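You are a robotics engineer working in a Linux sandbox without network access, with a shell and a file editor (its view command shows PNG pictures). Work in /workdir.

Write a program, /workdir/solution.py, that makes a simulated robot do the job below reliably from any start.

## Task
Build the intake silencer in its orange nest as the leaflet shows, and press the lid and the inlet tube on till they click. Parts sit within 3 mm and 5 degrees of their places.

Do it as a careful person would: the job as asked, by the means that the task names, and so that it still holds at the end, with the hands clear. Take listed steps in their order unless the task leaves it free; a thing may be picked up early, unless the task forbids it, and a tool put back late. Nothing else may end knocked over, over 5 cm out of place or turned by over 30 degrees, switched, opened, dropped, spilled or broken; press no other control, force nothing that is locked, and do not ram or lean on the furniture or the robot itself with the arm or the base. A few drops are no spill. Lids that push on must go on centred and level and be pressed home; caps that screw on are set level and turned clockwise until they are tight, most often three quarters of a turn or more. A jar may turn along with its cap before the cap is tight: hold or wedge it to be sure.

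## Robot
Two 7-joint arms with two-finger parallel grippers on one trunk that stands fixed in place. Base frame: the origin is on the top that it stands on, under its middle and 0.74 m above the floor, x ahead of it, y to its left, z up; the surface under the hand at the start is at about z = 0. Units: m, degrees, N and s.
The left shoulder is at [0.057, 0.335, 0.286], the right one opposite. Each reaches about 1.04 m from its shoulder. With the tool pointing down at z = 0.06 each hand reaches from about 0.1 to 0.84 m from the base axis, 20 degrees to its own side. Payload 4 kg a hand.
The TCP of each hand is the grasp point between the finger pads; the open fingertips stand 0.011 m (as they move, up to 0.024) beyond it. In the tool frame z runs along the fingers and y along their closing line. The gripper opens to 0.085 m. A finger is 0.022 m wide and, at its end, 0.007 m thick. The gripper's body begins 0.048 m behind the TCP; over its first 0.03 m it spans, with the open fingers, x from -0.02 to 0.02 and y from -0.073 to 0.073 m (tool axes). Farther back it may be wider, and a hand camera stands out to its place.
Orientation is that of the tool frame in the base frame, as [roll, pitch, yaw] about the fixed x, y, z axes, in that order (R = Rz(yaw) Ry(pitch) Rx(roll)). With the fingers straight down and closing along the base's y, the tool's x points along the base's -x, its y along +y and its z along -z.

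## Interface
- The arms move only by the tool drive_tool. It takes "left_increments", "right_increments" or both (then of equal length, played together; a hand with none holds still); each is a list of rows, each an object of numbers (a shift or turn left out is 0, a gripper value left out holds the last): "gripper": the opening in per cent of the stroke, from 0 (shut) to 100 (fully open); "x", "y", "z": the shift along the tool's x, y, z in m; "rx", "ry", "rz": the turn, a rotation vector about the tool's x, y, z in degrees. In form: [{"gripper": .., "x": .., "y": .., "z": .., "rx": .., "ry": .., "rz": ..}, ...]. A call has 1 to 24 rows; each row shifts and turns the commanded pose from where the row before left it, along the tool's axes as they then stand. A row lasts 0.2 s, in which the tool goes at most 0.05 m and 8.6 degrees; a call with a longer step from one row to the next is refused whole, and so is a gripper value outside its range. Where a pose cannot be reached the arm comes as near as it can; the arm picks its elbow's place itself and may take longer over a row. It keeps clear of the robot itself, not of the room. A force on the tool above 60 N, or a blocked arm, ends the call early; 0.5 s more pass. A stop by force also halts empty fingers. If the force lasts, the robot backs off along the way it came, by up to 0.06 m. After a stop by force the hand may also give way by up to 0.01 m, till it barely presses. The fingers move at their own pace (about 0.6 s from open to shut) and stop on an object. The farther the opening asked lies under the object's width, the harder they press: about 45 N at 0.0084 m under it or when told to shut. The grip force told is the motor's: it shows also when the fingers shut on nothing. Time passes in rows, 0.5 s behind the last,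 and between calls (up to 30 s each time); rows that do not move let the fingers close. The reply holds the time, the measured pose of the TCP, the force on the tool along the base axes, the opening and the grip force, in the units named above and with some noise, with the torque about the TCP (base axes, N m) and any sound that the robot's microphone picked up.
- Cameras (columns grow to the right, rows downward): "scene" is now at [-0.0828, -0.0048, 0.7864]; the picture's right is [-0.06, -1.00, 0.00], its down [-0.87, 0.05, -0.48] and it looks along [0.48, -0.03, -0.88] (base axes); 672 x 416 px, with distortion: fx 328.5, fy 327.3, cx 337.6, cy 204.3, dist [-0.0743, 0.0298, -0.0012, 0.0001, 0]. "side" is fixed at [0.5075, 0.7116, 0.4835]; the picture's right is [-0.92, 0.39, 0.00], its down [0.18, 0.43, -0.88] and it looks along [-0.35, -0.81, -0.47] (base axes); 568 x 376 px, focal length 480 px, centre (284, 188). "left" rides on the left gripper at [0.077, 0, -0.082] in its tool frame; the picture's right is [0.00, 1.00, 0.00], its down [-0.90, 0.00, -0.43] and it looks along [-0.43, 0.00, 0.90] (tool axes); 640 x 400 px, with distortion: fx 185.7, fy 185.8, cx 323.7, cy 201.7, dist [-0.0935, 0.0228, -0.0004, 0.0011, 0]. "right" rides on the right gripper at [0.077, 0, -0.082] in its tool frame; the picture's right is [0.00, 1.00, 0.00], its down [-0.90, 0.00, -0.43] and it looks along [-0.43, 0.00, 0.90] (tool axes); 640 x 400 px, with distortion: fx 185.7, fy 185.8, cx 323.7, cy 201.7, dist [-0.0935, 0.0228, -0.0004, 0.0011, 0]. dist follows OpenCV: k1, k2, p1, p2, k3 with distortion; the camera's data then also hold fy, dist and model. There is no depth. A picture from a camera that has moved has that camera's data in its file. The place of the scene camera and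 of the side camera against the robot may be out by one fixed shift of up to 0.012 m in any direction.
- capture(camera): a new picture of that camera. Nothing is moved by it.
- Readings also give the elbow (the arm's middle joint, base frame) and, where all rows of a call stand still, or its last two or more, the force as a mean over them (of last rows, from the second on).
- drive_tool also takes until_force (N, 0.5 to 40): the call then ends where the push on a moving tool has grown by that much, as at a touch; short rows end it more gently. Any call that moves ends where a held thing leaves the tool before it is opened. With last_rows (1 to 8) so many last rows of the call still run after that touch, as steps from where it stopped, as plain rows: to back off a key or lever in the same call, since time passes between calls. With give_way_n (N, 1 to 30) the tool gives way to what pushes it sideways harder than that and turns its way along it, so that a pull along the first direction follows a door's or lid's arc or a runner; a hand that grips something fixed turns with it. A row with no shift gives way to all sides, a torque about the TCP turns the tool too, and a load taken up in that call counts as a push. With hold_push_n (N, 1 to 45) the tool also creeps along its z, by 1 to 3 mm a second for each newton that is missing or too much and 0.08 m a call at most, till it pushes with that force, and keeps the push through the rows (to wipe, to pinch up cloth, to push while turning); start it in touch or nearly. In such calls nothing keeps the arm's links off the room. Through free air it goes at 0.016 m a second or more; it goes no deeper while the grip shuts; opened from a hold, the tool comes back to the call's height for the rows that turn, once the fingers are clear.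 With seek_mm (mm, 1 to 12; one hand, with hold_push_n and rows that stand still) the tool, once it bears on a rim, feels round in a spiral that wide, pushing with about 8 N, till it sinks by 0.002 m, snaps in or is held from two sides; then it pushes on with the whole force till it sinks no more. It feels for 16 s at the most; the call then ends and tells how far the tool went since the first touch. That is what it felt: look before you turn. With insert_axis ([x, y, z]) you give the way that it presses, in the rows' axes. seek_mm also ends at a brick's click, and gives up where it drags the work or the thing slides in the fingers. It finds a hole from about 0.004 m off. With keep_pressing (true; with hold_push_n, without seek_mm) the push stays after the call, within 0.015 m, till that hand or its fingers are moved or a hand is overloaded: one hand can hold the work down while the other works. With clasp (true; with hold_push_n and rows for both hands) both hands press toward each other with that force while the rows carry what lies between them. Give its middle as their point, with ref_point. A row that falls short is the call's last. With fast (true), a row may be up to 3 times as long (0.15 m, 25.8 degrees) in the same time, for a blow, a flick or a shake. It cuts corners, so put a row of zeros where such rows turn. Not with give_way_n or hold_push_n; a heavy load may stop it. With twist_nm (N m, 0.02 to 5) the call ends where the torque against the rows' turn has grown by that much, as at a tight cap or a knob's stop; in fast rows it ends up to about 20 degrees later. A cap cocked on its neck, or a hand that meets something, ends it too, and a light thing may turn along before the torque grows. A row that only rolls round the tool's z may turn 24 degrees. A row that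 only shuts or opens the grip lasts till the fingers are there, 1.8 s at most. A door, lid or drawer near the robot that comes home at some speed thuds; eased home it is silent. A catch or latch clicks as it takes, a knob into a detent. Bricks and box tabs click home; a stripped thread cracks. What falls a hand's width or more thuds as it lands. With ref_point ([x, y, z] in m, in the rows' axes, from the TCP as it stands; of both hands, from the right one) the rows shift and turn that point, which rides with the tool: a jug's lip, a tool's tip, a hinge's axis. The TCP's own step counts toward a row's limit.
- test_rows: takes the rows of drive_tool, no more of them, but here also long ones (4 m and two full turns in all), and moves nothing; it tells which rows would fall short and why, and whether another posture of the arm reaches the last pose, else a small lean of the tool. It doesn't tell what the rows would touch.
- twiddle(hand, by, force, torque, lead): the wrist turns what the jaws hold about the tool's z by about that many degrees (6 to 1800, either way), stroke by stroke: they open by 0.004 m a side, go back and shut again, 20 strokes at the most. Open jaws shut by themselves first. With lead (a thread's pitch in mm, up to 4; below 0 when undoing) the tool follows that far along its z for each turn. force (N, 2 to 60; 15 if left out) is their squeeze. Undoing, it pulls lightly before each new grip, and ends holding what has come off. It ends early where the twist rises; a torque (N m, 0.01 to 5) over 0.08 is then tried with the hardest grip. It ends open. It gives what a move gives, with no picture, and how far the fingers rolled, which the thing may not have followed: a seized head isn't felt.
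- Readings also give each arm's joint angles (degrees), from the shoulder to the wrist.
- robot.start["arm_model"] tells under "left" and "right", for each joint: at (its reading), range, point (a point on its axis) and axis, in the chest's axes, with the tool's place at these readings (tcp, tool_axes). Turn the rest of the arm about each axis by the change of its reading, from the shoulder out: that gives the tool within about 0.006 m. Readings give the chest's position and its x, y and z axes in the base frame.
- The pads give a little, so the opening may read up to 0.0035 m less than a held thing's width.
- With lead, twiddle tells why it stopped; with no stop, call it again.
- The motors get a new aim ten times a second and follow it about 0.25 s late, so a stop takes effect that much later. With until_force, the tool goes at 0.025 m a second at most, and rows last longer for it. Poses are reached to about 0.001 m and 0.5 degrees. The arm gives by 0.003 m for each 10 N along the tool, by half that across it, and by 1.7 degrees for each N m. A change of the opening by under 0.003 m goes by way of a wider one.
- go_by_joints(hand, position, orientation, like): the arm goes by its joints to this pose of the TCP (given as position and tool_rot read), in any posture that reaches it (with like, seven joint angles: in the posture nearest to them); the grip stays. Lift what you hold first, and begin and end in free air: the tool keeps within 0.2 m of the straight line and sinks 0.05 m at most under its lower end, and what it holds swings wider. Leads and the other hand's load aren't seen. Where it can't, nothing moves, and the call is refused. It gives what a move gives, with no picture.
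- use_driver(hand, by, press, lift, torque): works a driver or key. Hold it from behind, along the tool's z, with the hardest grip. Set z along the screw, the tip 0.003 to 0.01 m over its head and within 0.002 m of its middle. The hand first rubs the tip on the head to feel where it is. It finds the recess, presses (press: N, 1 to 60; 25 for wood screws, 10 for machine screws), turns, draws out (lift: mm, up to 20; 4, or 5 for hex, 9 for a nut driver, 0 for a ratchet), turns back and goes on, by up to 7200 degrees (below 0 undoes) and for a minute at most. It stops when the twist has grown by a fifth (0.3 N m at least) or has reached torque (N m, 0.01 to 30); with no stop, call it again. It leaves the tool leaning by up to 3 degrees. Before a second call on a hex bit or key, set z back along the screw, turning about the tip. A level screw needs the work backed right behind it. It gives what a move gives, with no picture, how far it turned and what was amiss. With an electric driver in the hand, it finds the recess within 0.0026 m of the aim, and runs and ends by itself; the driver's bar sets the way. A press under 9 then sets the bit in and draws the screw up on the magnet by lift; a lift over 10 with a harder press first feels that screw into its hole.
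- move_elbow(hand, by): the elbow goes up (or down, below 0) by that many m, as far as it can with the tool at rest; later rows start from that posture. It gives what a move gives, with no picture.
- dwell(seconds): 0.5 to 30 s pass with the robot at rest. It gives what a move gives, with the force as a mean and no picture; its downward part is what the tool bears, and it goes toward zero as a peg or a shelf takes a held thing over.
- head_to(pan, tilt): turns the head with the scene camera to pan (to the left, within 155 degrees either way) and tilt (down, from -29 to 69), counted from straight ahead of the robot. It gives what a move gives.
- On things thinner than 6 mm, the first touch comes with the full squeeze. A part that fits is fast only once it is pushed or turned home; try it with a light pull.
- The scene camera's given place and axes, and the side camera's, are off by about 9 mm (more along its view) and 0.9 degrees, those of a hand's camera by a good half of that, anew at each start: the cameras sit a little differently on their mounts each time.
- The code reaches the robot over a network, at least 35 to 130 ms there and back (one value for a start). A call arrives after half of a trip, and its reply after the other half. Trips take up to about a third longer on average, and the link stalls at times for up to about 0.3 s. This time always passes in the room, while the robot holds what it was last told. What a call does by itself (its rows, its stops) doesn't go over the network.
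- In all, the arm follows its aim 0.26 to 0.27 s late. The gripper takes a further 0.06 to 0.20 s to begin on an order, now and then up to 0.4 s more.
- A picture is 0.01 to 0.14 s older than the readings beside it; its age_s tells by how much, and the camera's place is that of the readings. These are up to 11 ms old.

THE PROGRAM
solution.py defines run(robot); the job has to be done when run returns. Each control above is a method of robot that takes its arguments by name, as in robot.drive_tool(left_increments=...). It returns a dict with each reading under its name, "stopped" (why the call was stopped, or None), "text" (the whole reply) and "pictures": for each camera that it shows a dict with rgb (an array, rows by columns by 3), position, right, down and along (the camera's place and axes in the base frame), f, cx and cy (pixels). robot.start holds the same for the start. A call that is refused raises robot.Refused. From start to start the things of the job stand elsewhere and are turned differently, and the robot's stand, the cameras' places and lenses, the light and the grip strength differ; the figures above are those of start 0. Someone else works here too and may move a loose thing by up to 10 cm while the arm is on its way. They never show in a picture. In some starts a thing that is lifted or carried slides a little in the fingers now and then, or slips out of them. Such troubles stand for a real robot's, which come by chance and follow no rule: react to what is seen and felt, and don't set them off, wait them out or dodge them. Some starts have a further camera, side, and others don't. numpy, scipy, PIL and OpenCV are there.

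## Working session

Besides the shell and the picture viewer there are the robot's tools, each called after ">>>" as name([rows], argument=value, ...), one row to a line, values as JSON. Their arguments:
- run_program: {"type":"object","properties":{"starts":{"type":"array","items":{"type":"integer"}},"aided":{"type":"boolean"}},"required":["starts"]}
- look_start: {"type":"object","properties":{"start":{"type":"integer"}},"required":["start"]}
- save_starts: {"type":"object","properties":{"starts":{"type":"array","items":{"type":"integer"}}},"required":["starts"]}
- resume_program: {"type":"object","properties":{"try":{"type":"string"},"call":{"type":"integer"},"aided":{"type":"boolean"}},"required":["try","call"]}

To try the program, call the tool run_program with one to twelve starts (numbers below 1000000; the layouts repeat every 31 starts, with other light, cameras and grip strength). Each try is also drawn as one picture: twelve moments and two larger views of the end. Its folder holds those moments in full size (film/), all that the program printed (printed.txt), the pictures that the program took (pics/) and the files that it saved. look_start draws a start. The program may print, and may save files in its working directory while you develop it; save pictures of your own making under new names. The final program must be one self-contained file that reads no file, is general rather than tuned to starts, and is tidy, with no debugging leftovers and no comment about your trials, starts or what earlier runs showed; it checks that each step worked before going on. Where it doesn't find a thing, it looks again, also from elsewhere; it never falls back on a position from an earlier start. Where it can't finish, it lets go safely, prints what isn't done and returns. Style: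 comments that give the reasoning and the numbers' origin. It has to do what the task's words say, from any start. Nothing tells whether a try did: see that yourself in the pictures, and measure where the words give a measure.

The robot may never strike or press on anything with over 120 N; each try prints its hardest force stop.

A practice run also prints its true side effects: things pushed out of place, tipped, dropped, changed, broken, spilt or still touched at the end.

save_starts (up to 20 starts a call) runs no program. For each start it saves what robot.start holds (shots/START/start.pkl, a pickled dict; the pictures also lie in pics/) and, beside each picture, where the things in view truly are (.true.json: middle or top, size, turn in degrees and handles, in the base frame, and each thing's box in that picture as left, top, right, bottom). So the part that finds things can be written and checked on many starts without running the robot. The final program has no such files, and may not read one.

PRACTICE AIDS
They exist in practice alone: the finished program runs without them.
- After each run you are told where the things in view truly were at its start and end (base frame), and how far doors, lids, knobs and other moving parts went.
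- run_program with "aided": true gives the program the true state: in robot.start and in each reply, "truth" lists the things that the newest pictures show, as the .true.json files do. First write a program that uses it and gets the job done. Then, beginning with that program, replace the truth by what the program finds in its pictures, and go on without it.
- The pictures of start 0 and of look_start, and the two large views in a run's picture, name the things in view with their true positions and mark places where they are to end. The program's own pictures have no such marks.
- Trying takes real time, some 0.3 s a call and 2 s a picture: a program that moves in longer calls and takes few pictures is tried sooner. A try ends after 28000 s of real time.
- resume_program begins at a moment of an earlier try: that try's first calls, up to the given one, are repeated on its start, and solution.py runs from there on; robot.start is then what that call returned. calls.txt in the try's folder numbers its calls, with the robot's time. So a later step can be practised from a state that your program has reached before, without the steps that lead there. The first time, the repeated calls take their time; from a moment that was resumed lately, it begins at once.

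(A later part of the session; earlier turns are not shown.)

```bash
cd /workdir; cat src/a_geometry* src/b_view* src/c_bench*
```

```text
"""Builds the intake silencer in its nest: bowl, core, element, lid, inlet tube.

The head camera finds the nest, the leaflet and the wall. Each hand camera is calibrated on the
nest and then measures the parts, which are all bodies of revolution. Every move is first played
through on a model of the arm and the bench. Each part goes round one loop (look, grip, carry,
feel into place, look) until a picture shows it seated, so a part that was moved, slid or fell is
simply found again. Lengths are in metres and angles in radians unless a name says otherwise.
"""
import copy
import functools
import itertools
from collections import namedtuple

import cv2
import numpy as np
from scipy.optimize import least_squares
from scipy.spatial.transform import Rotation

MM = 1e-3
DEG = np.pi / 180
UP = np.array([0.0, 0.0, 1.0])
HANDS = ('left', 'right')


class Stuck(Exception):
    """The job cannot go on."""


class Upset(Exception):
    """A step went wrong in a way that a fresh look and another attempt may mend."""


# ------------------------------------------------------------------------------------ geometry

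def norm(v):
    return np.linalg.norm(v, axis=-1)


def unit(v):
    return v / np.maximum(norm(v), 1e-12)[..., None]


def heading(angle):
    return np.stack([np.cos(angle), np.sin(angle), np.zeros_like(angle)], -1)


def spin(angle):
    """Matrix of a turn about the vertical."""
    return Rotation.from_rotvec(UP * angle).as_matrix()


def wrap(angle):
    return (angle + np.pi) % (2 * np.pi) - np.pi


def angle_between(a, b):
    return np.arccos(np.clip((unit(a) * unit(b)).sum(-1), -1, 1))


def ramp(value, low, high):
    return np.clip((value - low) / (high - low), 0, 1)


def grid(*axes):
    """Every combination of the given values, one to a row."""
    return np.stack(np.meshgrid(*axes, indexing='ij'), -1).reshape(-1, len(axes)).astype(float)


def axes_along(axis):
    """Some right-handed axes whose third is the given one."""
    side = unit(np.cross(axis, UP if abs(axis[2]) < 0.7 else [1, 0, 0]))
    return np.c_[side, np.cross(axis, side), axis]


def tool_axes(pose):
    """Tool axes (as columns) of poses [x, y, z, yaw, lean].

    The fingers always close along a level line, so five numbers are enough. At yaw 0 the camera
    is on the robot's side of the hand; a positive lean tips the hand so that the camera is on top.
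    """
    out, lean = heading(pose[..., 3]), pose[..., 4, None]
    x = -out * np.cos(lean) + UP * np.sin(lean)
    z = -out * np.sin(lean) - UP * np.cos(lean)
    return np.stack([x, np.cross(z, x), z], -1)


class Block:
    """A convex solid, given by outward normals and a point on each face."""

    def __init__(self, normals, points, margin=0.0):
        self.normals = np.float32(normals)
        self.offsets = np.float32((self.normals * points).sum(1) + margin)[:, None]

    def distance(self, columns):
        return (self.normals @ columns - self.offsets).max(0)


def box(origin, yaw, low, high, margin=0.0):
    axes = spin(yaw).T
    corners = origin + np.array([low] * 3 + [high] * 3) @ axes
    return Block(np.r_[-axes, axes], corners, margin)


class Cylinder:
    """A rod from foot to top, or a sleeve if it has a bore."""

    def __init__(self, foot, top, radius, bore=-1.0, margin=0.0):
        along = np.subtract(top, foot)
        self.foot, self.axes = np.float32(foot)[:, None], np.float32(axes_along(unit(along)).T)
        self.length, self.radius, self.bore, self.margin = map(float, (norm(along), radius, bore, margin))

    def distance(self, columns):
        x, y, along = self.axes @ (columns - self.foot)
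        across = np.sqrt(x * x + y * y)
        side, end = np.maximum(across - self.radius, self.bore - across), np.maximum(-along, along - self.length)
        return np.where((side > 0) & (end > 0), np.sqrt(side * side + end * end), np.maximum(side, end)) - self.margin


def clearance(solids, points):
    """Distance from each point to the nearest of the solids; negative inside one."""
    columns = np.ascontiguousarray(points.reshape(-1, 3).T, np.float32)
    return functools.reduce(np.minimum, (solid.distance(columns) for solid in solids)).reshape(points.shape[:-1])


# ------------------------------------------------------------------------------------ pictures

GREEN, ORANGE, AMBER, WARM, BLUE, WHITE, GREY, DARK, BLACK, SLOTTED = range(10)
MAT_COLOUR = np.float32([0.71, 1.0, 0.85])  # red, green and blue of the mat against white paper
PEDESTAL = 20  # added to pixel values, it makes that ratio the same at any exposure


class View:
    """One picture with its camera, its colours sorted into the materials of the job."""

    def __init__(self, data):
        self.focal = np.array([data['f'], data.get('fy', data['f'])])
        self.centre = np.array([data['cx'], data['cy']])
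        self.lens = np.array(data.get('dist', np.zeros(5)), float)
        self.position = np.array(data['position'], float)
        self.axes = Rotation.from_matrix(np.c_[data['right'], data['down'], data['along']]).as_matrix()
        self.usable = np.ones(data['rgb'].shape[:2], np.float32)

        # The mat fills much of any picture, so it is the reference for exposure and colour cast.
        rgb = cv2.GaussianBlur(data['rgb'].astype(np.float32), (0, 0), 0.5)
        mat = (rgb[..., 1] > 1.2 * rgb[..., 0]) & (rgb[..., 1] > 1.05 * rgb[..., 2])
        reference = np.median(rgb[mat] if mat.mean() > 0.02 else rgb.reshape(-1, 3), axis=0)
        level = reference[1] + 1
        balance = (level + PEDESTAL) * MAT_COLOUR / (reference + PEDESTAL)
        rgb = np.maximum((rgb + PEDESTAL) * balance - PEDESTAL, 0) / level
        self.tone = np.sqrt(rgb + 0.05)
        light = rgb.mean(-1)
        red = (rgb[..., 0] - rgb[..., 1]) / (light + 0.15)
        blue = (rgb[..., 2] - rgb[..., 1]) / (light + 0.15)
        grey = ramp(red, -0.2, -0.1) * ramp(red, 0.3, 0.15) * ramp(blue, 0.4, 0.2) * ramp(blue, -0.4, -0.25)
        orange = ramp(red, 0.15, 0.35) * ramp(blue + red, -0.1, 0.1) * ramp(light, 0.3, 0.5)
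        amber = ramp(red, -0.05, 0.1) * ramp(blue + red, 0.1, -0.1) * ramp(blue, -0.15, -0.3)
        patch = np.ones((5, 5))  # wider than a slot of the core, and as wide as the rib between two
        self.materials = np.stack([
            ramp(red, -0.08, -0.18) * ramp(blue, 0.05, -0.03) * ramp(light, 0.25, 0.4),
            orange,
            amber,
            ramp(red - blue, 0.1, 0.35),  # brass and filter paper take on the colour of what is round them
            ramp(blue, 0.15, 0.4) * ramp(red, -0.1, -0.25),
            grey * ramp(light, 0.8, 1.15),
            grey * ramp(light, 0.12, 0.22),
            np.maximum(grey * ramp(light, 1.15, 0.8), ramp(rgb.max(-1), 0.5, 0.3)),
            ramp(light, 0.3, 0.15),
            cv2.dilate(ramp(1 - light / (cv2.morphologyEx(light, cv2.MORPH_CLOSE, patch) + 1e-6), 0.05, 0.2), patch),
        ]).astype(np.float32)

        # The direction of the edge at each pixel, as cosine and sine of twice its normal's angle. Slopes
        # under 0.02 a pixel fade out: those are grain and soft shadows.
        dx, dy = (cv2.Sobel(self.tone, -1, *order, scale=1 / 8) for order in ((1, 0), (0, 1)))
        xx, yy, xy = (cv2.GaussianBlur((a * b).sum(-1), (0, 0), 0.6) for a, b in ((dx, dx), (dy, dy), (dx, dy)))
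        self.edges = np.stack([xx - yy, 2 * xy], -1) / (xx + yy + 0.02 ** 2)[..., None]

    def remounted(self, mount):
        """The same picture with the camera shifted and turned by mount, in its own axes."""
        view = copy.copy(self)
        view.position = self.position + self.axes @ mount[:3]
        view.axes = self.axes @ Rotation.from_rotvec(mount[3:]).as_matrix()
        return view

    def project(self, points):
        local = (points - self.position) @ self.axes
        depth = np.maximum(local[..., 2], 1e-3)
        x, y = local[..., 0] / depth, local[..., 1] / depth
        k1, k2, p1, p2, k3 = self.lens
        r2 = np.minimum(x * x + y * y, 6.0)  # beyond the picture's corners the lens model folds back
        radial = 1 + r2 * (k1 + r2 * (k2 + r2 * k3))
        bent = np.stack([x * (radial + 2 * p1 * y + 2 * p2 * x) + p2 * r2,
                         y * (radial + 2 * p1 * y + 2 * p2 * x) + p1 * r2], -1)
        return np.clip(bent * self.focal + self.centre, -2000, 2000)

    def project_lines(self, points, tangents):
        """Pixels of points on some lines, and the lines' normals in the picture."""
        pixels = self.project(points)
        return pixels, unit(self.project(points + 0.1 * MM * tangents) - pixels)[:, ::-1] * [1, -1]

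    def edge_along(self, pixels, normals):
        """1 where a clear edge has this normal, -1 where one runs across, about 0 elsewhere."""
        x, y = normals.T
        return (sample(self.edges, pixels) * np.c_[x * x - y * y, 2 * x * y]).sum(-1)

    def plan_view(self, image, corner, size, step):
        """An image of this view laid on the level plane through corner; rows run along x."""
        cells = grid(np.arange(size), np.arange(size), [0]).reshape(size, size, 3)
        return sample(image, self.project(corner + step * cells))


def sample(image, pixels, method=cv2.INTER_LINEAR):
    """Interpolated values of an image at pixels of any array shape; zero outside the picture."""
    flat = pixels.reshape(-1, 2).astype(np.float32)
    padded = np.pad(flat, ((0, 256 - len(flat) % 256), (0, 0))).reshape(-1, 256, 2)
    values = cv2.remap(image, padded, None, method).reshape(-1, *image.shape[2:])
    return values[:len(flat)].reshape(pixels.shape[:-1] + image.shape[2:])


def find_edges(view, points, tangents, reach):
    """The colour edge nearest to each model point: its pixel, its normal and whether it was found."""
    pixels, normals = view.project_lines(points, tangents)
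    along = normals[:, ::-1] * [-1, 1]
    steps = np.arange(-reach - 0.75, reach + 0.8, 0.25)
    line = pixels[:, None] + steps[:, None] * normals[:, None]
    tones = np.mean([sample(view.tone, line + side * along[:, None], cv2.INTER_CUBIC) for side in (-0.7, 0, 0.7)], 0)
    strength, steps = norm(tones[:, 4:] - tones[:, :-4]), steps[2:-2]
    before, here, after = strength[:, :-2], strength[:, 1:-1], strength[:, 2:]
    peaks = here * (here >= before) * (here > after) * np.exp(-0.5 * (steps[1:-1] / reach) ** 2)
    best = np.arange(len(points)), peaks.argmax(1)
    vertex = 0.5 * (after - before)[best] / np.maximum((2 * here - before - after)[best], 1e-6)
    shift = steps[1:-1][best[1]] + 0.25 * np.clip(vertex, -0.5, 0.5)
    edges = pixels + shift[:, None] * normals
    clear = (peaks[best] > 0.035) & (view.edge_along(edges, normals) > 0.2)  # 0.035: about twice the grain
    return edges, normals, clear & (sample(view.usable, pixels) > 0.99)


def fit_edges(guess, spread, place, outline, reaches):
    """Adjusts some numbers until a model's edges lie on the edges in the pictures.

    place(x) gives the views and the model's origin and axes; outline(view, origin, axes) gives the
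    points and tangents, in the model's axes, that a view should show. spread is how far each number
    may be off. Returns the numbers and the share of the outline that has an edge within 0.7 pixel.
    """
    x = np.array(guess, float)
    for reach in reaches:
        views, origin, axes = place(x)
        marks, total = [], 0
        for view in views:
            points, tangents = outline(view, origin, axes)
            world = origin + points @ axes.T
            pixels, normals, found = find_edges(view, world, tangents @ axes.T, reach)
            marks.append((points[found], pixels[found], normals[found]))
            total += (sample(view.usable, view.project(world)) > 0.99).sum()

        def misses(trial):
            views, origin, axes = place(trial)
            return np.concatenate([((view.project(origin + points @ axes.T) - pixels) * normals).sum(1)
                                   for view, (points, pixels, normals) in zip(views, marks)])

        miss = misses(x)
        slopes = np.stack([(misses(x + 1e-3 * step) - miss) / 1e-3 for step in np.diag(spread)], 1)
        for _ in range(4):
            weighted = slopes.T / (1 + (4 * miss / reach) ** 2)  # Cauchy weights drop foreign edges
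            x = x - spread * np.linalg.solve(weighted @ slopes + np.eye(len(x)), weighted @ miss + (x - guess) / spread)
            miss = misses(x)
    return x, (np.abs(miss) < 0.7).sum() / max(total, 20)


# ----------------------------------------------------------------------------------- the bench

# The nest, measured from the middle of its ring with x toward the wall and the label in front.
PLATE_LOW, PLATE_HIGH = np.array([-58, -60, 0]) * MM, np.array([50, 60, 10]) * MM
PLATE_TOP = PLATE_HIGH[2]
RING_BORE, RING_RADIUS, RING_TOP = 28.6 * MM, 37 * MM, 17.5 * MM
SCREWS, SCREW_RADIUS, SCREW_TOP = grid([-48, 40], [-50, 50], [0]) * MM, 5 * MM, 15 * MM
# The peg board is no part of the silencer, but parts may stand on it or close beside it.
BOARD_LOW, BOARD_HIGH = np.array([-60, -30, 0]) * MM, np.array([60, 30, 12]) * MM
BOSS_LOW, BOSS_HIGH = np.array([-42, -12, 0]) * MM, np.array([42, 12, 17]) * MM  # at either end
# The leaflet: an A3 sheet on a wedge, measured from the middle of its lower edge.
LEAFLET_WIDTH, LEAFLET_DEPTH, LEAFLET_TOP, LEAFLET_SLOPE = 0.42, 0.193, 0.265, 60 * DEG

Spot = namedtuple('Spot', 'origin yaw')


def match_flat(view, centre, reach, height, pattern, yaws):
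    """Best place of a flat pattern within reach of centre, and its score (1 is a perfect match).

    pattern(x, y) gives pairs of a material and the weight that it has at these points.
    """
    step, half = 3 * MM, 30
    size = 2 * (int(reach / step) + half) + 1
    corner = np.array([centre[0], centre[1], height]) - step * (size // 2) * np.array([1, 1, 0])
    plan = {material: view.plan_view(view.materials[material] * view.usable, corner, size, step)
            for material in (GREEN, ORANGE, WHITE, DARK)}
    cells = step * grid(np.arange(-half, half + 1), np.arange(-half, half + 1), [0])
    best = (-1.0, None)
    for yaw in yaws:
        x, y, _ = (cells @ spin(yaw)).T.reshape(3, 2 * half + 1, 2 * half + 1)
        score = sum(cv2.matchTemplate(plan[material], weights.astype(np.float32), cv2.TM_CCORR)
                    for material, weights in pattern(x, y))
        row, column = np.unravel_index(score.argmax(), score.shape)
        if score.max() > best[0]:
            best = (score.max(), Spot((corner + step * np.array([row + half, column + half, 0])) * [1, 1, 0], yaw))
    return best[1], best[0]


def outside_rectangle(x, y, low, high):
    return np.maximum.reduce([low[0] - x, x - high[0], low[1] - y, y - high[1]])


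def share(region):
    return region / region.sum()


def nest_pattern(x, y):
    """Orange with a dark ring and a label. The mat all round tells it from the leaflet's pictures."""
    out, radius = outside_rectangle(x, y, PLATE_LOW, PLATE_HIGH), np.hypot(x, y)
    ring = (radius > RING_BORE) & (radius < RING_RADIUS)
    label = (x < -42 * MM) & (x > -54 * MM) & (np.abs(y) < 26 * MM)
    around = share((out > 2 * MM) & (out < 14 * MM))
    return [(ORANGE, 0.5 * share((out < 0) & ~ring & ~label) - 0.2 * share(ring) - 0.1 * share(label) - 0.3 * around),
            (DARK, 0.1 * share(ring)), (GREEN, 0.4 * around - 0.4 * share(out < 0))]


def board_pattern(x, y):
    out = outside_rectangle(x, y, BOARD_LOW, BOARD_HIGH)
    around = share((out > 2 * MM) & (out < 12 * MM))
    return [(WHITE, 0.7 * share(out < 0) - 0.7 * around), (GREEN, 0.3 * around - 0.3 * share(out < 0))]


def rectangle_outline(camera, low, high):
    """The top edges of a slab whose sides are turned away from the camera: these are sharp."""
    points, tangents = [], []
    for axis, corner, sign in ((0, low, -1), (0, high, 1), (1, low, -1), (1, high, 1)):
        if sign * (camera[axis] - corner[axis]) < 0:
            edge = np.linspace(low + 10 * MM, high - 10 * MM, 20)
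            edge[:, axis], edge[:, 2] = corner[axis], high[2]
            points.append(edge)
            tangents.append(np.tile(np.eye(3)[1 - axis], (20, 1)))
    return np.concatenate(points), np.concatenate(tangents)


def nest_outline(view, origin, axes):
    """The plate's rim and the two edges of the ring against the orange."""
    camera = (view.position - origin) @ axes
    out = heading(np.linspace(0, 2 * np.pi, 72, endpoint=False))
    facing = out @ camera
    pieces = [rectangle_outline(camera, PLATE_LOW, PLATE_HIGH)]
    for radius, level in ((RING_RADIUS, RING_TOP), (RING_BORE, PLATE_TOP)):
        far_side = out[facing < radius]
        pieces.append((radius * far_side + level * UP, np.cross(UP, far_side)))
    return tuple(np.concatenate(piece) for piece in zip(*pieces))


def board_outline(view, origin, axes):
    return rectangle_outline((view.position - origin) @ axes, BOARD_LOW, BOARD_HIGH)


def find_leaflet(view, nest):
    """Matches the leaflet's two rows of orange pictures on pale paper, behind the nest."""
    columns = np.array([-0.153, -0.051, 0.051, 0.153])
    pictures = np.r_[grid(columns, [0.2]), grid(columns[:3], [0.052]), grid([0.12, 0.19], [0.035, 0.1])]
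    paper = np.r_[grid(np.linspace(-0.2, 0.2, 11), [0.008, 0.15]), grid([-0.102, 0], [0.052, 0.2]),
                  grid([-0.2], [0.05, 0.1, 0.2, 0.25])]
    mat = grid(np.linspace(-0.2, 0.2, 11), [-0.012])

    def on_sheet(marks):
        across, up = marks.T
        return np.c_[np.where(up > 0, up * np.cos(LEAFLET_SLOPE), up), -across, np.maximum(up, 0) * np.sin(LEAFLET_SLOPE)]

    maps = {material: cv2.GaussianBlur(view.materials[material], (0, 0), 2) for material in (WHITE, GREEN)}
    maps[ORANGE] = cv2.GaussianBlur(view.materials[[ORANGE, AMBER]].max(0), (0, 0), 4)
    origins = nest.origin + grid(np.arange(0.05, 0.4, 0.008), np.arange(-0.45, 0.45, 0.008), [0]) @ spin(nest.yaw).T
    best = (-1.0, None)
    for yaw in nest.yaw + DEG * np.arange(-30, 31, 3):
        score = sum(weight * sample(maps[material], view.project(origins[:, None] + on_sheet(marks) @ spin(yaw).T)).mean(1)
                    for marks, material, weight in ((pictures, ORANGE, 0.5), (paper, WHITE, 0.3), (mat, GREEN, 0.2)))
        if score.max() > best[0]:
            best = (score.max(), Spot(origins[score.argmax()], yaw))
    return best[1], best[0]


def find_mat(view, nest):
    """Outline of the bench top: the convex hull of the green that reaches up to the nest."""
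    step, size = 5 * MM, 400
    corner = nest.origin - step * (size // 2) * np.array([1, 1, 0])
    green = (view.plan_view(view.materials[GREEN], corner, size, step) > 0.5).astype(np.uint8)
    _, labels = cv2.connectedComponents(cv2.morphologyEx(green, cv2.MORPH_OPEN, np.ones((3, 3))))
    near = labels[size // 2 - 60:size // 2 + 60, size // 2 - 60:size // 2 + 60]
    cells = np.argwhere(np.isin(labels, near[near > 0]))
    hull = cv2.convexHull(cells.astype(np.int32))[:, 0]
    return corner + step * np.c_[hull, np.zeros(len(hull))]


def calibrate(views, nest):
    """A hand camera's mounting error and the nest's true place, from several views of the nest.

    The tool's readings are exact, so whatever changes with the hand's turn and height is due to
    the mount. Returns the mount, the nest and the share of the outline that fits.
    """
    def fitted_at(view, rise):
        spot, _ = match_flat(view, nest.origin, 0.06, PLATE_TOP + rise, nest_pattern, nest.yaw + DEG * np.array([-4, 0, 4]))
        return fit_edges([*spot.origin[:2], rise, spot.yaw], np.array([5 * MM, 5 * MM, 8 * MM, 4 * DEG]),
                         lambda x: ([view], x[:3], spin(x[3])), nest_outline, (4, 3, 2, 2))

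    def seen_from(view):
        x, _ = max((fitted_at(view, rise) for rise in np.arange(-24, 25, 8) * MM), key=lambda result: result[1])
        return view.project(x[:3] + corners @ spin(x[3]).T)

    def place(x):
        return [view.remounted(x[:6]) for view in views], np.r_[x[6:8], 0], spin(x[8])

    def misses(x):
        moved, origin, axes = place(x)
        seen = np.array([view.project(origin + corners @ axes.T) for view in moved])
        return np.r_[(seen - marks).ravel(), (x - guess) / spread]

    # Each view is fitted alone first, which needs no calibration and gives the joint fit its start.
    corners = grid([-0.04, 0.04], [-0.04, 0.04], [PLATE_TOP])
    marks = np.array([seen_from(view) for view in views])
    guess = np.r_[np.zeros(6), nest.origin[:2], nest.yaw]
    spread = np.r_[5 * MM, 5 * MM, 12 * MM, np.full(3, DEG), 20 * MM, 20 * MM, 4 * DEG]
    x = least_squares(misses, guess, x_scale=spread, loss='soft_l1').x
    x, fit = fit_edges(x, spread, place, nest_outline, (3, 2, 1.5, 1.5))
    return x[:6], Spot(np.r_[x[6:8], 0], x[8]), fit
```

```bash
cd /workdir; cat src/d_parts* src/e_world*
```

```text
# ----------------------------------------------------------------------------------- the parts

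State = namedtuple('State', 'foot axis')  # middle of a part's underside, and the way to its top


class Part:
    """A body of revolution; all sizes are given in mm.

    colour: the material that it is first spotted by.
    profile: its section, from the foot round the outside to the top, as radius, height and the
        material of the face that begins there.
    rings: circles inside the silhouette that show well, as radius and height.
    seat: height of its foot when it is home.
    catch: how far above that it may stop and yet be in, which is less than it would stand on a rim.
    width, grips, over: the diameter to grip, the heights for that (the best first), and how far the
        fingertips reach past that height.
    snaps: whether it has to be pressed past a catch.
    """

    def __init__(self, name, colour, profile, rings, bore, seat, catch, width, grips, over, snaps=False):
        self.name, self.colour, self.snaps = name, colour, snaps
        self.bore, self.seat, self.catch, self.width, self.over = np.multiply([bore, seat, catch, width, over], MM)
        self.grips = np.multiply(grips, MM)
        corners = np.array([corner[:2] for corner in profile]) * MM
        self.radius, self.height = corners.max(0)
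        self.faces = list(zip(corners, np.roll(corners, -1, 0)))
        self.colours = sorted({corner[2] for corner in profile})

        # The section on a 0.1 mm raster, shrunk by 0.3 mm so that grazing rays do not count as hidden.
        self.filled = np.zeros((500, 300), np.uint8)
        cv2.fillPoly(self.filled, [np.round(corners / MM * 10 + [0, 10]).astype(np.int32)], 1)
        self.filled = cv2.erode(self.filled, np.ones((7, 7)))

        def circle(radius, height, spacing):
            out = heading(np.linspace(0, 2 * np.pi, int(8 + 2 * np.pi * radius / spacing), endpoint=False))
            return radius * out + height * UP, out

        spacing = (self.radius + self.height) / 30
        self.rims = [np.concatenate(c) for c in zip(*(circle(*corner, spacing) for corner in corners if corner[0] > 0))]
        self.rings = [np.concatenate(c) for c in zip(*(circle(r * MM, z * MM, spacing) for r, z in rings))]
        skin = []
        for (start, end), corner in zip(self.faces, profile):
            if start[0] or end[0]:
                count, (dr, dz) = int(np.ceil(norm(end - start) / (2.5 * spacing))), end - start
                for radius, height in start + (end - start) * ((np.arange(count) + 0.5) / count)[:, None]:
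                    points, out = circle(radius, height, 2.5 * spacing)
                    skin.append((points, (dz * out - dr * UP) * radius / (count * len(out)), np.full(len(out), corner[2])))
        self.skin, self.areas, self.skin_colours = (np.concatenate(c) for c in zip(*skin))

    def middle(self, state):
        return state.foot + state.axis * self.height / 2

    def flipped(self, state):
        return State(state.foot + state.axis * self.height, -state.axis)

    def corners(self, state):
        return state.foot + self.rims[0] @ axes_along(state.axis).T

    def solid(self, state, margin=0.0):
        return Cylinder(state.foot, state.foot + state.axis * self.height, self.radius, self.bore or -1.0, margin)

    def crosses(self, points, directions):
        """Whether rays from points on the surface pass through the part."""
        along = points[:, None] + np.arange(0.4 * MM, 2 * self.radius + self.height, 1.2 * MM)[:, None] * directions[:, None]
        rows = np.clip(along[..., 2] * 1e4 + 10.5, 0, 499).astype(int)
        columns = np.minimum(np.hypot(along[..., 0], along[..., 1]) * 1e4 + 0.5, 299).astype(int)
        return self.filled[rows, columns].any(1)

    def silhouette(self, camera):
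        """Points and tangents of the outline that a camera sees, all in the part's own axes."""
        points, tangents = [self.rims[0]], [np.cross(UP, self.rims[1])]
        for start, end in self.faces:
            dr, dz = end - start
            if dz > 2 * MM:
                radius, height = np.linspace(start, end, int(dz / (1.5 * MM)) + 2)[1:-1].T
                cosine = (start[0] + dr / dz * (camera[2] - start[1])) / max(np.hypot(*camera[:2]), 1e-9)
                for side in (-1, 1) if abs(cosine) < 1 else ():
                    out = heading(np.arctan2(camera[1], camera[0]) + side * np.arccos(cosine))
                    points.append(radius[:, None] * out + height[:, None] * UP)
                    tangents.append(np.tile(unit(dr * out + dz * UP), (len(radius), 1)))
        points, tangents = np.concatenate(points), np.concatenate(tangents)
        sight = unit(camera - points)
        free = ~self.crosses(points, sight) & ~self.crosses(points, -sight)
        return points[free], tangents[free]

    def outline(self, view, origin, axes, covers):
        camera = (view.position - origin) @ axes
        points, tangents = self.silhouette(camera)
        shown = ~self.crosses(self.rings[0], unit(camera - self.rings[0]))
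        points, tangents = np.r_[points, self.rings[0][shown]], np.r_[tangents, np.cross(UP, self.rings[1][shown])]
        shown = in_sight(view.position, origin + points @ axes.T, covers)
        return points[shown], tangents[shown]

    def rate(self, views, state, shifts, covers):
        """How well colours and edges bear out this state, shifted by each of the shifts: 0 to 1.

        Each material counts the same, however small its faces: the brass ring tells the bowl from the lid.
        """
        axes, middle = axes_along(state.axis), self.middle(state)
        sums = np.zeros((3, 1 + len(self.colours), len(shifts)))  # what fits, what shows, what might show
        for view in views:
            slide = (view.project(middle + shifts) - view.project(middle))[:, None]
            points, tangents = self.outline(view, state.foot, axes, covers)
            pixels, normals = view.project_lines(state.foot + points @ axes.T, tangents @ axes.T)
            samples = [(view.edge_along(pixels + slide, normals), pixels, np.ones(len(pixels)))]

            sight = unit((view.position - state.foot) @ axes - self.skin)
            weights = (self.areas * sight).sum(1)
            shown = weights > 0
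            shown[shown] = ~self.crosses(self.skin[shown], sight[shown])
            shown[shown] = in_sight(view.position, state.foot + self.skin[shown] @ axes.T, covers)
            for colour in self.colours:
                group = shown & (self.skin_colours == colour)
                pixels = view.project(state.foot + self.skin[group] @ axes.T)
                samples.append((sample(view.materials[colour], pixels + slide), pixels, weights[group] / MM ** 2))
            for i, (values, pixels, weights) in enumerate(samples):
                usable = sample(view.usable, pixels + slide) * weights
                sums[:, i] += (values * usable).sum(1), usable.sum(1), np.full(len(shifts), weights.sum())
        fits, shows, might = sums
        shares = np.clip((fits + 0.5) / (np.maximum(shows, 0.35 * might) + 1), 0.02, 1)  # what is hidden counts a half
        return np.sqrt(shares[0] * np.exp(np.log(shares[1:]).mean(0)))

    def refine(self, views, state, covers, free, reaches=(3, 2, 1.5, 1.5)):
        """Fits the part's edges. free holds rows of a shift and a tipping of the axis that it may make."""
        middle, axes = self.middle(state), axes_along(state.axis)

        def place(x):
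            change = x @ free
            turned = Rotation.from_rotvec(change[3:]).as_matrix() @ axes
            return views, middle + change[:3] - turned[:, 2] * self.height / 2, turned

        x, fit = fit_edges(np.zeros(len(free)), np.ones(len(free)), place,
                           lambda view, origin, turned: self.outline(view, origin, turned, covers), reaches)
        _, foot, turned = place(x)
        return State(foot, turned[:, 2]), fit


def in_sight(camera, points, covers):
    """Whether none of the solids near these points hides them."""
    if not covers:
        return np.ones(len(points), bool)
    along = points[:, None] + np.arange(1, 70, 2.5)[:, None] * MM * unit(camera - points)[:, None]
    return clearance(covers, along).min(1) > -0.3 * MM


# In the leaflet's order. The sizes are read off the parts; the seats follow from the stack: the bowl
# on the plate, core and element on its 4 mm floor, the lid on its shoulder, the tube on the collar.
# The fingertips have to end above the nest's ring (bowl) or the bowl's rim (core and element).
BOWL = Part('bowl', BLACK, [(4.8, 0, DARK), (28, 0, DARK), (28, 18, DARK), (25, 18, DARK), (25, 24.5, DARK), (22.4, 24.5, BLACK),
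                     (22.4, 4, DARK), (10.3, 4, DARK), (10.3, 8, DARK), (8.7, 8, DARK), (8.7, 4, DARK), (6.5, 4, WARM), (4.8, 4, DARK)],
            rings=[(6.5, 4), (4.8, 4), (22.4, 24.5)], bore=22.4, seat=10, catch=2.5, width=56, grips=(15, 18, 10), over=5)
CORE = Part('core', WHITE, [(0, 0, WHITE), (7, 0, GREY), (8, 1, GREY), (8, 8, SLOTTED), (8, 28, GREY), (8, 33, WHITE),
                            (5, 36, WHITE), (0, 36, WHITE)],
            rings=[(8, 33)], bore=0, seat=14, catch=2.5, width=16, grips=(26, 29, 18), over=6)
ELEMENT = Part('element', AMBER, [(11.3, 0, GREY), (21, 0, GREY), (21, 2, WARM), (21, 29, GREY), (21, 30.5, GREY),
                           (11.3, 30.5, GREY), (11.3, 29, WARM), (11.3, 2, GREY)],
               rings=[(21, 29), (21, 0), (11.3, 30.5), (11.3, 2)], bore=11.3, seat=14, catch=2.5, width=42, grips=(26.5, 30, 16), over=4.5)
LID = Part('lid', DARK, [(26, 0, DARK), (28, 0, DARK), (28, 27.2, GREY), (26.5, 29.2, GREY), (8.5, 29.2, DARK), (8.5, 36.5, GREY),
                   (5.4, 36.5, BLACK), (5.4, 27, DARK), (26, 27, DARK)],
           rings=[(17, 29.2), (21, 29.2), (5.4, 36.5), (26, 0), (5.4, 27)], bore=0, seat=28, catch=4, width=56, grips=(17, 20), over=7, snaps=True)
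TUBE = Part('tube', BLUE, [(0, 0, BLUE), (4.5, 0, BLUE), (4.5, 10, BLUE), (8, 10, BLUE), (8, 12, BLUE), (6.7, 12, BLUE),
                     (6.7, 46, BLUE), (0, 46, BLUE)],
            rings=[(6.5, 46)], bore=0, seat=55, catch=6, width=13, grips=(28, 32), over=10, snaps=True)
PARTS = (BOWL, CORE, ELEMENT, LID, TUBE)


def chamfer_vote(view, state):
    """About 0.5 if a view square to the core shows its 3 mm chamfer at the top, and -0.5 if at the foot.

    Each of the four corners is searched for a slanting edge 4 mm long, so a small error of place does no harm.
    """
    across, vote = unit(np.cross(state.axis, view.position - CORE.middle(state))), 0.0
    shifts = grid(*[np.arange(-2.5, 2.6, 0.5)] * 2)[:, None]
    for end, side in itertools.product((1, -1), repeat=2):
        slant = unit(end * state.axis - side * across)
        corner = CORE.middle(state) + (16.5 * end * state.axis + 6.5 * side * across) * MM
        pixels, normals = view.project_lines(corner + np.linspace(-2.2, 2.2, 7)[:, None] * MM * slant, slant)
        vote += end * view.edge_along(pixels + shifts, normals).mean(1).max()
    return vote


# --------------------------------------------------------------------------- what stands where

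# The robot's own mast: its foot, the plate on top of that, and the pole that leans back to the head.
MAST = [Cylinder([0, 0, 0], [0, 0, 0.095], 0.05, margin=5 * MM),
        box(np.zeros(3), 0.0, [-0.11, -0.025, 0.09], [0.087, 0.025, 0.118], margin=5 * MM),
        Cylinder([0, 0, 0.11], [-0.13, 0, 0.8], 0.02, margin=10 * MM)]
TABLE = Block([UP], [np.zeros(3)])
BACK = -0.03  # the hands stay ahead of the line of the arms' columns, round which they would wind themselves

# Freedoms of a fit: each row is a shift and a turn, as large as the error to be expected.
SLIDING = np.diag([3 * MM, 3 * MM, 0, 0, 0, 5 * DEG])[[0, 1, 5]]
FREE = np.diag([5 * MM] * 3 + [10 * DEG] * 3)
FALLEN = heading(DEG * np.arange(0, 180, 15))  # axes of a part on its side
TILTED = [UP] + [heading(course) * np.sin(tilt * DEG) + UP * np.cos(tilt * DEG)  # about 18 degrees apart
                 for tilt, count in ((18, 8), (36, 12), (54, 16), (72, 18), (90, 20))
                 for course in np.arange(count) * 2 * np.pi / count]

Find = namedtuple('Find', 'score part state')


class Bench:
    """The latest knowledge of the nest, the parts and whatever is in the way."""

    def __init__(self, nest, leaflet, mat):
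        self.nest, self.leaflet, self.mat = nest, leaflet, mat
        self.board = None
        self.states = {}
        self.seated = []

    def move(self, offset):
        """Shifts everything but the nest."""
        self.leaflet, self.mat = self.leaflet._replace(origin=self.leaflet.origin + offset), self.mat + offset
        self.board = self.board and self.board._replace(origin=self.board.origin + offset)
        self.states = {part: state._replace(foot=state.foot + offset) for part, state in self.states.items()}

    def home(self, part):
        return State(self.nest.origin + part.seat * UP, UP)

    def furniture(self):
        """Leaflet, wall and mast. The margins cover the head camera's error of a centimetre or two."""
        back, side = heading(self.leaflet.yaw), heading(self.leaflet.yaw + np.pi / 2)
        sheet = -back * np.sin(LEAFLET_SLOPE) + UP * np.cos(LEAFLET_SLOPE)
        faces = [0 * back, side * LEAFLET_WIDTH / 2, -side * LEAFLET_WIDTH / 2, back * LEAFLET_DEPTH, UP * LEAFLET_TOP]
        toward = heading(self.nest.yaw)
        return MAST + [Block([sheet, side, -side, back, UP], self.leaflet.origin + faces, margin=15 * MM),
                       Block([-toward], [toward * (self.mat @ toward).max()])]

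    def ring(self):
        return Cylinder(self.nest.origin, self.nest.origin + RING_TOP * UP, RING_RADIUS, RING_BORE)

    def things(self, skip=None):
        """The nest, the peg board with its boss, and the parts."""
        solids = [box(*self.nest, PLATE_LOW, PLATE_HIGH), self.ring()]
        for screw in self.nest.origin + SCREWS @ spin(self.nest.yaw).T:
            solids.append(Cylinder(screw, screw + SCREW_TOP * UP, SCREW_RADIUS))
        if self.board:
            solids += [box(*self.board, BOARD_LOW, BOARD_HIGH, margin=0.5 * MM), box(*self.board, BOSS_LOW, BOSS_HIGH)]
        return solids + [part.solid(state) for part, state in self.states.items() if part is not skip]

    def covers(self, part, near):
        """Whatever may hide some of a part that is at this point."""
        return [self.ring()] * int(norm(near - self.nest.origin) < 0.09) + [
            other.solid(state) for other, state in self.states.items()
            if other is not part and norm(other.middle(state) - near) < 0.09
            and (other in self.seated or norm((other.middle(state) - near)[:2]) > 0.7 * (part.radius + other.radius))]

    def floor(self, point):
        """Height of the surface under a point; in the nest that is the next part's seat."""
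        if 0 < len(self.seated) < len(PARTS) and norm((point - self.nest.origin)[:2]) < BOWL.bore:
            return PARTS[len(self.seated)].seat
        for spot, low, high in self.slabs():
            if outside_rectangle(*((point - spot.origin) @ spin(spot.yaw))[:2], low, high) < 0:
                return high[2]
        return 0.0

    def on_mat(self, points):
        """How far inside the mat's edge these points lie."""
        sides = unit(np.roll(self.mat, -1, 0) - self.mat)
        return -clearance([Block(np.cross(sides, UP), self.mat)], points)

    def resting(self, part, point, axis):
        """The state of a part that stands or lies with its middle over a point."""
        height = part.height / 2 if abs(axis[2]) > 0.5 else part.radius
        return State(np.r_[point[:2], self.floor(point) + height] - axis * part.height / 2, axis)

    def slabs(self):
        """The nest's plate and the peg board, each as its spot and two corners."""
        return [(self.nest, PLATE_LOW, PLATE_HIGH)] + [(self.board, BOARD_LOW, BOARD_HIGH)] * bool(self.board)

    def loose_colour(self, part, view):
        """Where a view shows the part's colour, leaving out the white of the board and of the plate's glare."""
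        image = view.materials[part.colour] * view.usable
        for spot, low, high in self.slabs() * (part.colour == WHITE):
            pixels = view.project(spot.origin + grid(*np.linspace(low - 2 * MM, high + MM, 4).T) @ spin(spot.yaw).T)
            cv2.fillConvexPoly(image, cv2.convexHull(pixels.astype(np.int32)), 0)
        return image

    def blobs(self, part, views, centre, reach):
        """Places within reach that have the part's colour and about its size, the clearest first."""
        step = 2 * MM
        size = 2 * int(reach / step) + 61
        corner = np.r_[centre[:2] - step * (size // 2), 0.6 * part.height]
        seen = sum(view.plan_view(view.usable, corner, size, step) for view in views)
        plan = sum(view.plan_view(self.loose_colour(part, view), corner, size, step) for view in views)
        plan /= np.maximum(seen, 1)
        width = 0.6 * part.radius / step
        response = cv2.GaussianBlur(plan, (0, 0), width) - cv2.GaussianBlur(plan, (0, 0), 2.5 * width)
        peaks = np.argwhere((response > 0.06) & (response == cv2.dilate(response, np.ones((11, 11)))))
        peaks = peaks[np.argsort(-response[tuple(peaks.T)])]
        points = corner + step * np.c_[peaks, np.zeros(len(peaks))]
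        points = points[(norm((points - centre)[:, :2]) < reach) & (self.on_mat(points) > 0)]
        return points[np.any([self.open_to(view.position, points) for view in views], 0)]

    def blind_spots(self, part, centre, reach):
        """Where colour does not give a part away: in the dark ring, or white on the board or the plate."""
        points = [self.nest.origin]
        for spot, low, high in self.slabs() * (part.colour == WHITE):
            across = [np.linspace(a + 0.01, b - 0.01, int((b - a) / 0.022) + 1) for a, b in zip(low[:2], high[:2])]
            points += list(spot.origin + grid(*across, [0]) @ spin(spot.yaw).T)
        return [point for point in points if norm((point - centre)[:2]) < reach]

    def open_to(self, cameras, points):
        """Whether no furniture stands between camera and point. Only the head's own pole is farther than 0.4 m."""
        reach = np.minimum(0.9 * norm(cameras - points), 0.4)[..., None] * unit(cameras - points)
        return clearance(self.furniture(), points + np.linspace(0, 1, 30)[:, None, None] * reach).min(0) > -8 * MM

    def match(self, part, views, points, axes):
        """Resting poses with one of these axes within 12 mm of one of these points, the best first."""
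        shifts, finds = grid(*[np.arange(-12, 12.1, 2) * MM] * 2, [0]), []
        for point, axis in itertools.product(points, axes):
            state = self.resting(part, point, axis)
            scores = part.rate(views, state, shifts, self.covers(part, part.middle(state)))
            finds.append(Find(scores.max(), part, self.resting(part, part.middle(state) + shifts[scores.argmax()], axis)))
        best = []
        for find in ranked(finds):
            if all(norm(find.state.foot - other.state.foot) > 4 * MM for other in best):
                best.append(find)
        return best

    def measure(self, part, views, state, free=SLIDING):
        """Fits a part's edges within some freedoms, and scores the result."""
        covers = self.covers(part, part.middle(state))
        state, fit = part.refine(views, state, covers, free)
        return Find(np.sqrt(fit * part.rate(views, state, np.zeros((1, 3)), covers)[0]), part, state)

    def unbound(self, part, views, states):
        """Measures from each of these states with all freedoms, which always fits a little better."""
        finds = [self.measure(part, views, self.measure(part, views, state, FREE).state, FREE) for state in states]
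        solids = [TABLE] + [box(*spot, low, high) for spot, low, high in self.slabs()]
        return [find._replace(score=find.score - 0.06) for find in finds
                if clearance(solids, part.corners(find.state)).min() > -3 * MM]

    def propped(self, part, views, near):
        """The likeliest states at any tilt and height near a point, for a part that has fallen onto something."""
        def best(middle, axis, shifts):
            foot = middle - axis * part.height / 2
            scores = part.rate(views, State(foot, axis), shifts * MM, self.covers(part, middle))
            return Find(scores.max(), part, State(foot + shifts[scores.argmax()] * MM, axis))

        finds = [best(near, axis, grid(*[np.arange(-12, 13, 3)] * 2, np.arange(-6, 16, 3))) for axis in TILTED]
        for count, step in ((8, 1.0), (4, 0.5)):  # then ever finer round the best few
            tips = [UP, *unit(UP + 9 * DEG * step * heading(DEG * np.arange(0, 360, 60)))]
            finds = [ranked(best(part.middle(state), axes_along(state.axis) @ tip, step * grid(*[range(-3, 4)] * 3))
                            for tip in tips)[0] for _, _, state in ranked(finds)[:count]]
        return [find.state for find in finds]

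    def search(self, part, views, centre, reach, any_pose):
        """Measured poses of a part: upright, and until one is convincing, fallen or propped up as well."""
        blobs, blind = [*self.blobs(part, views, centre, reach)[:4]], self.blind_spots(part, centre, reach)
        inverted = [-UP] * (part not in (CORE, ELEMENT))  # the core cannot stand on its top; the element's ends are alike
        finds = []
        for points, axes in [(blobs + blind, [UP])] + [(blobs, inverted), (blobs, FALLEN), (blind, FALLEN)] * any_pose:
            rough = [find.state for find in self.match(part, views, points, axes)[:3] if find.score > 0.3]
            rough += [part.flipped(state) for state in rough if axes is FALLEN]
            finds += [self.measure(part, views, state) for state in rough]
            if any(find.score > 0.7 for find in finds):
                break
        if any_pose and finds:
            state = ranked(finds)[0].state
            finds += self.unbound(part, views, [state])
            for near in (part.middle(state), part.middle(self.resting(part, self.nest.origin, UP))):
                beside = clearance(self.things(part) + self.furniture(), near) < part.height and norm(near - centre) < 0.1
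                if beside and 0.3 < ranked(finds)[0].score < 0.72:
                    finds += self.unbound(part, views, self.propped(part, views, near))
        return finds

    def identify(self, views, centre, reach, wanted=None):
        """The best account of the loose parts within reach, no two of them in one place."""
        return apart([find for part in PARTS[len(self.seated):]
                      for find in self.search(part, views, centre, reach, part is wanted)])

    def glimpse(self, view):
        """Rough places of the loose parts in a distant view, the likeliest first."""
        centre, reach, finds = self.nest.origin, 0.55, []
        for part in PARTS[len(self.seated):]:
            finds += self.match(part, [view], self.blobs(part, [view], centre, reach)[:8], [UP])
            # From this far a part in a blind spot is a mere guess: the board's boss looks much like the core.
            finds += [find._replace(score=0.6 * find.score)
                      for find in self.match(part, [view], self.blind_spots(part, centre, reach), [UP])]
        return ranked(finds)

    def find_board(self, views, centre, reach):
        """Places the peg board, if the first of these views shows it within reach."""
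        spot, score = match_flat(views[0], centre, reach, BOARD_HIGH[2], board_pattern, DEG * np.arange(0, 180, 6))
        glare = norm(spot.origin - self.nest.origin) < PLATE_HIGH[0] + BOARD_HIGH[1]  # the plate can shine as white
        if score > 0.55 and not glare and self.open_to(views[0].position, spot.origin[None] + BOARD_HIGH[2] * UP)[0]:
            x, fit = fit_edges([*spot.origin[:2], spot.yaw], np.array([5 * MM, 5 * MM, 5 * DEG]),
                               lambda x: (views, np.r_[x[:2], 0], spin(x[2])), board_outline, (3, 2, 1.5))
            if fit > 0.4:
                self.board = Spot(np.r_[x[:2], 0], x[2])

    def blocker(self, part):
        """A later part that stands or lies where this one is to go."""
        for other in PARTS[PARTS.index(part) + 1:]:
            if other in self.states:
                if norm((other.corners(self.states[other]) - self.nest.origin)[:, :2]).min() < RING_BORE + MM:
                    return other
        return None

    def free_spots(self, part, near):
        """Open places on the mat round the nest for setting a part down, the handiest first."""
        ring = grid(np.arange(0.13, 0.26, 0.03), DEG * np.arange(0, 360, 15))
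        spots = self.nest.origin + ring[:, :1] * heading(ring[:, 1])
        room = np.minimum(clearance(self.things(part) + self.furniture(), spots + 5 * MM * UP), self.on_mat(spots))
        cost = norm(spots - near) + ring[:, 0] - 6 * np.minimum(room, 0.1)
        return spots[np.argsort(cost)[room[np.argsort(cost)] > part.radius + 0.025]]


def ranked(finds):
    return sorted(finds, key=lambda find: -find.score)


def apart(finds):
    """The best find of each part, as far as they leave each other room."""
    chosen = {}
    for find in ranked(finds):
        if find.part not in chosen and all(
                norm(find.part.middle(find.state) - other.part.middle(other.state)) > 0.7 * (find.part.radius + other.part.radius)
                for other in chosen.values()):
            chosen[find.part] = find
    return chosen
```

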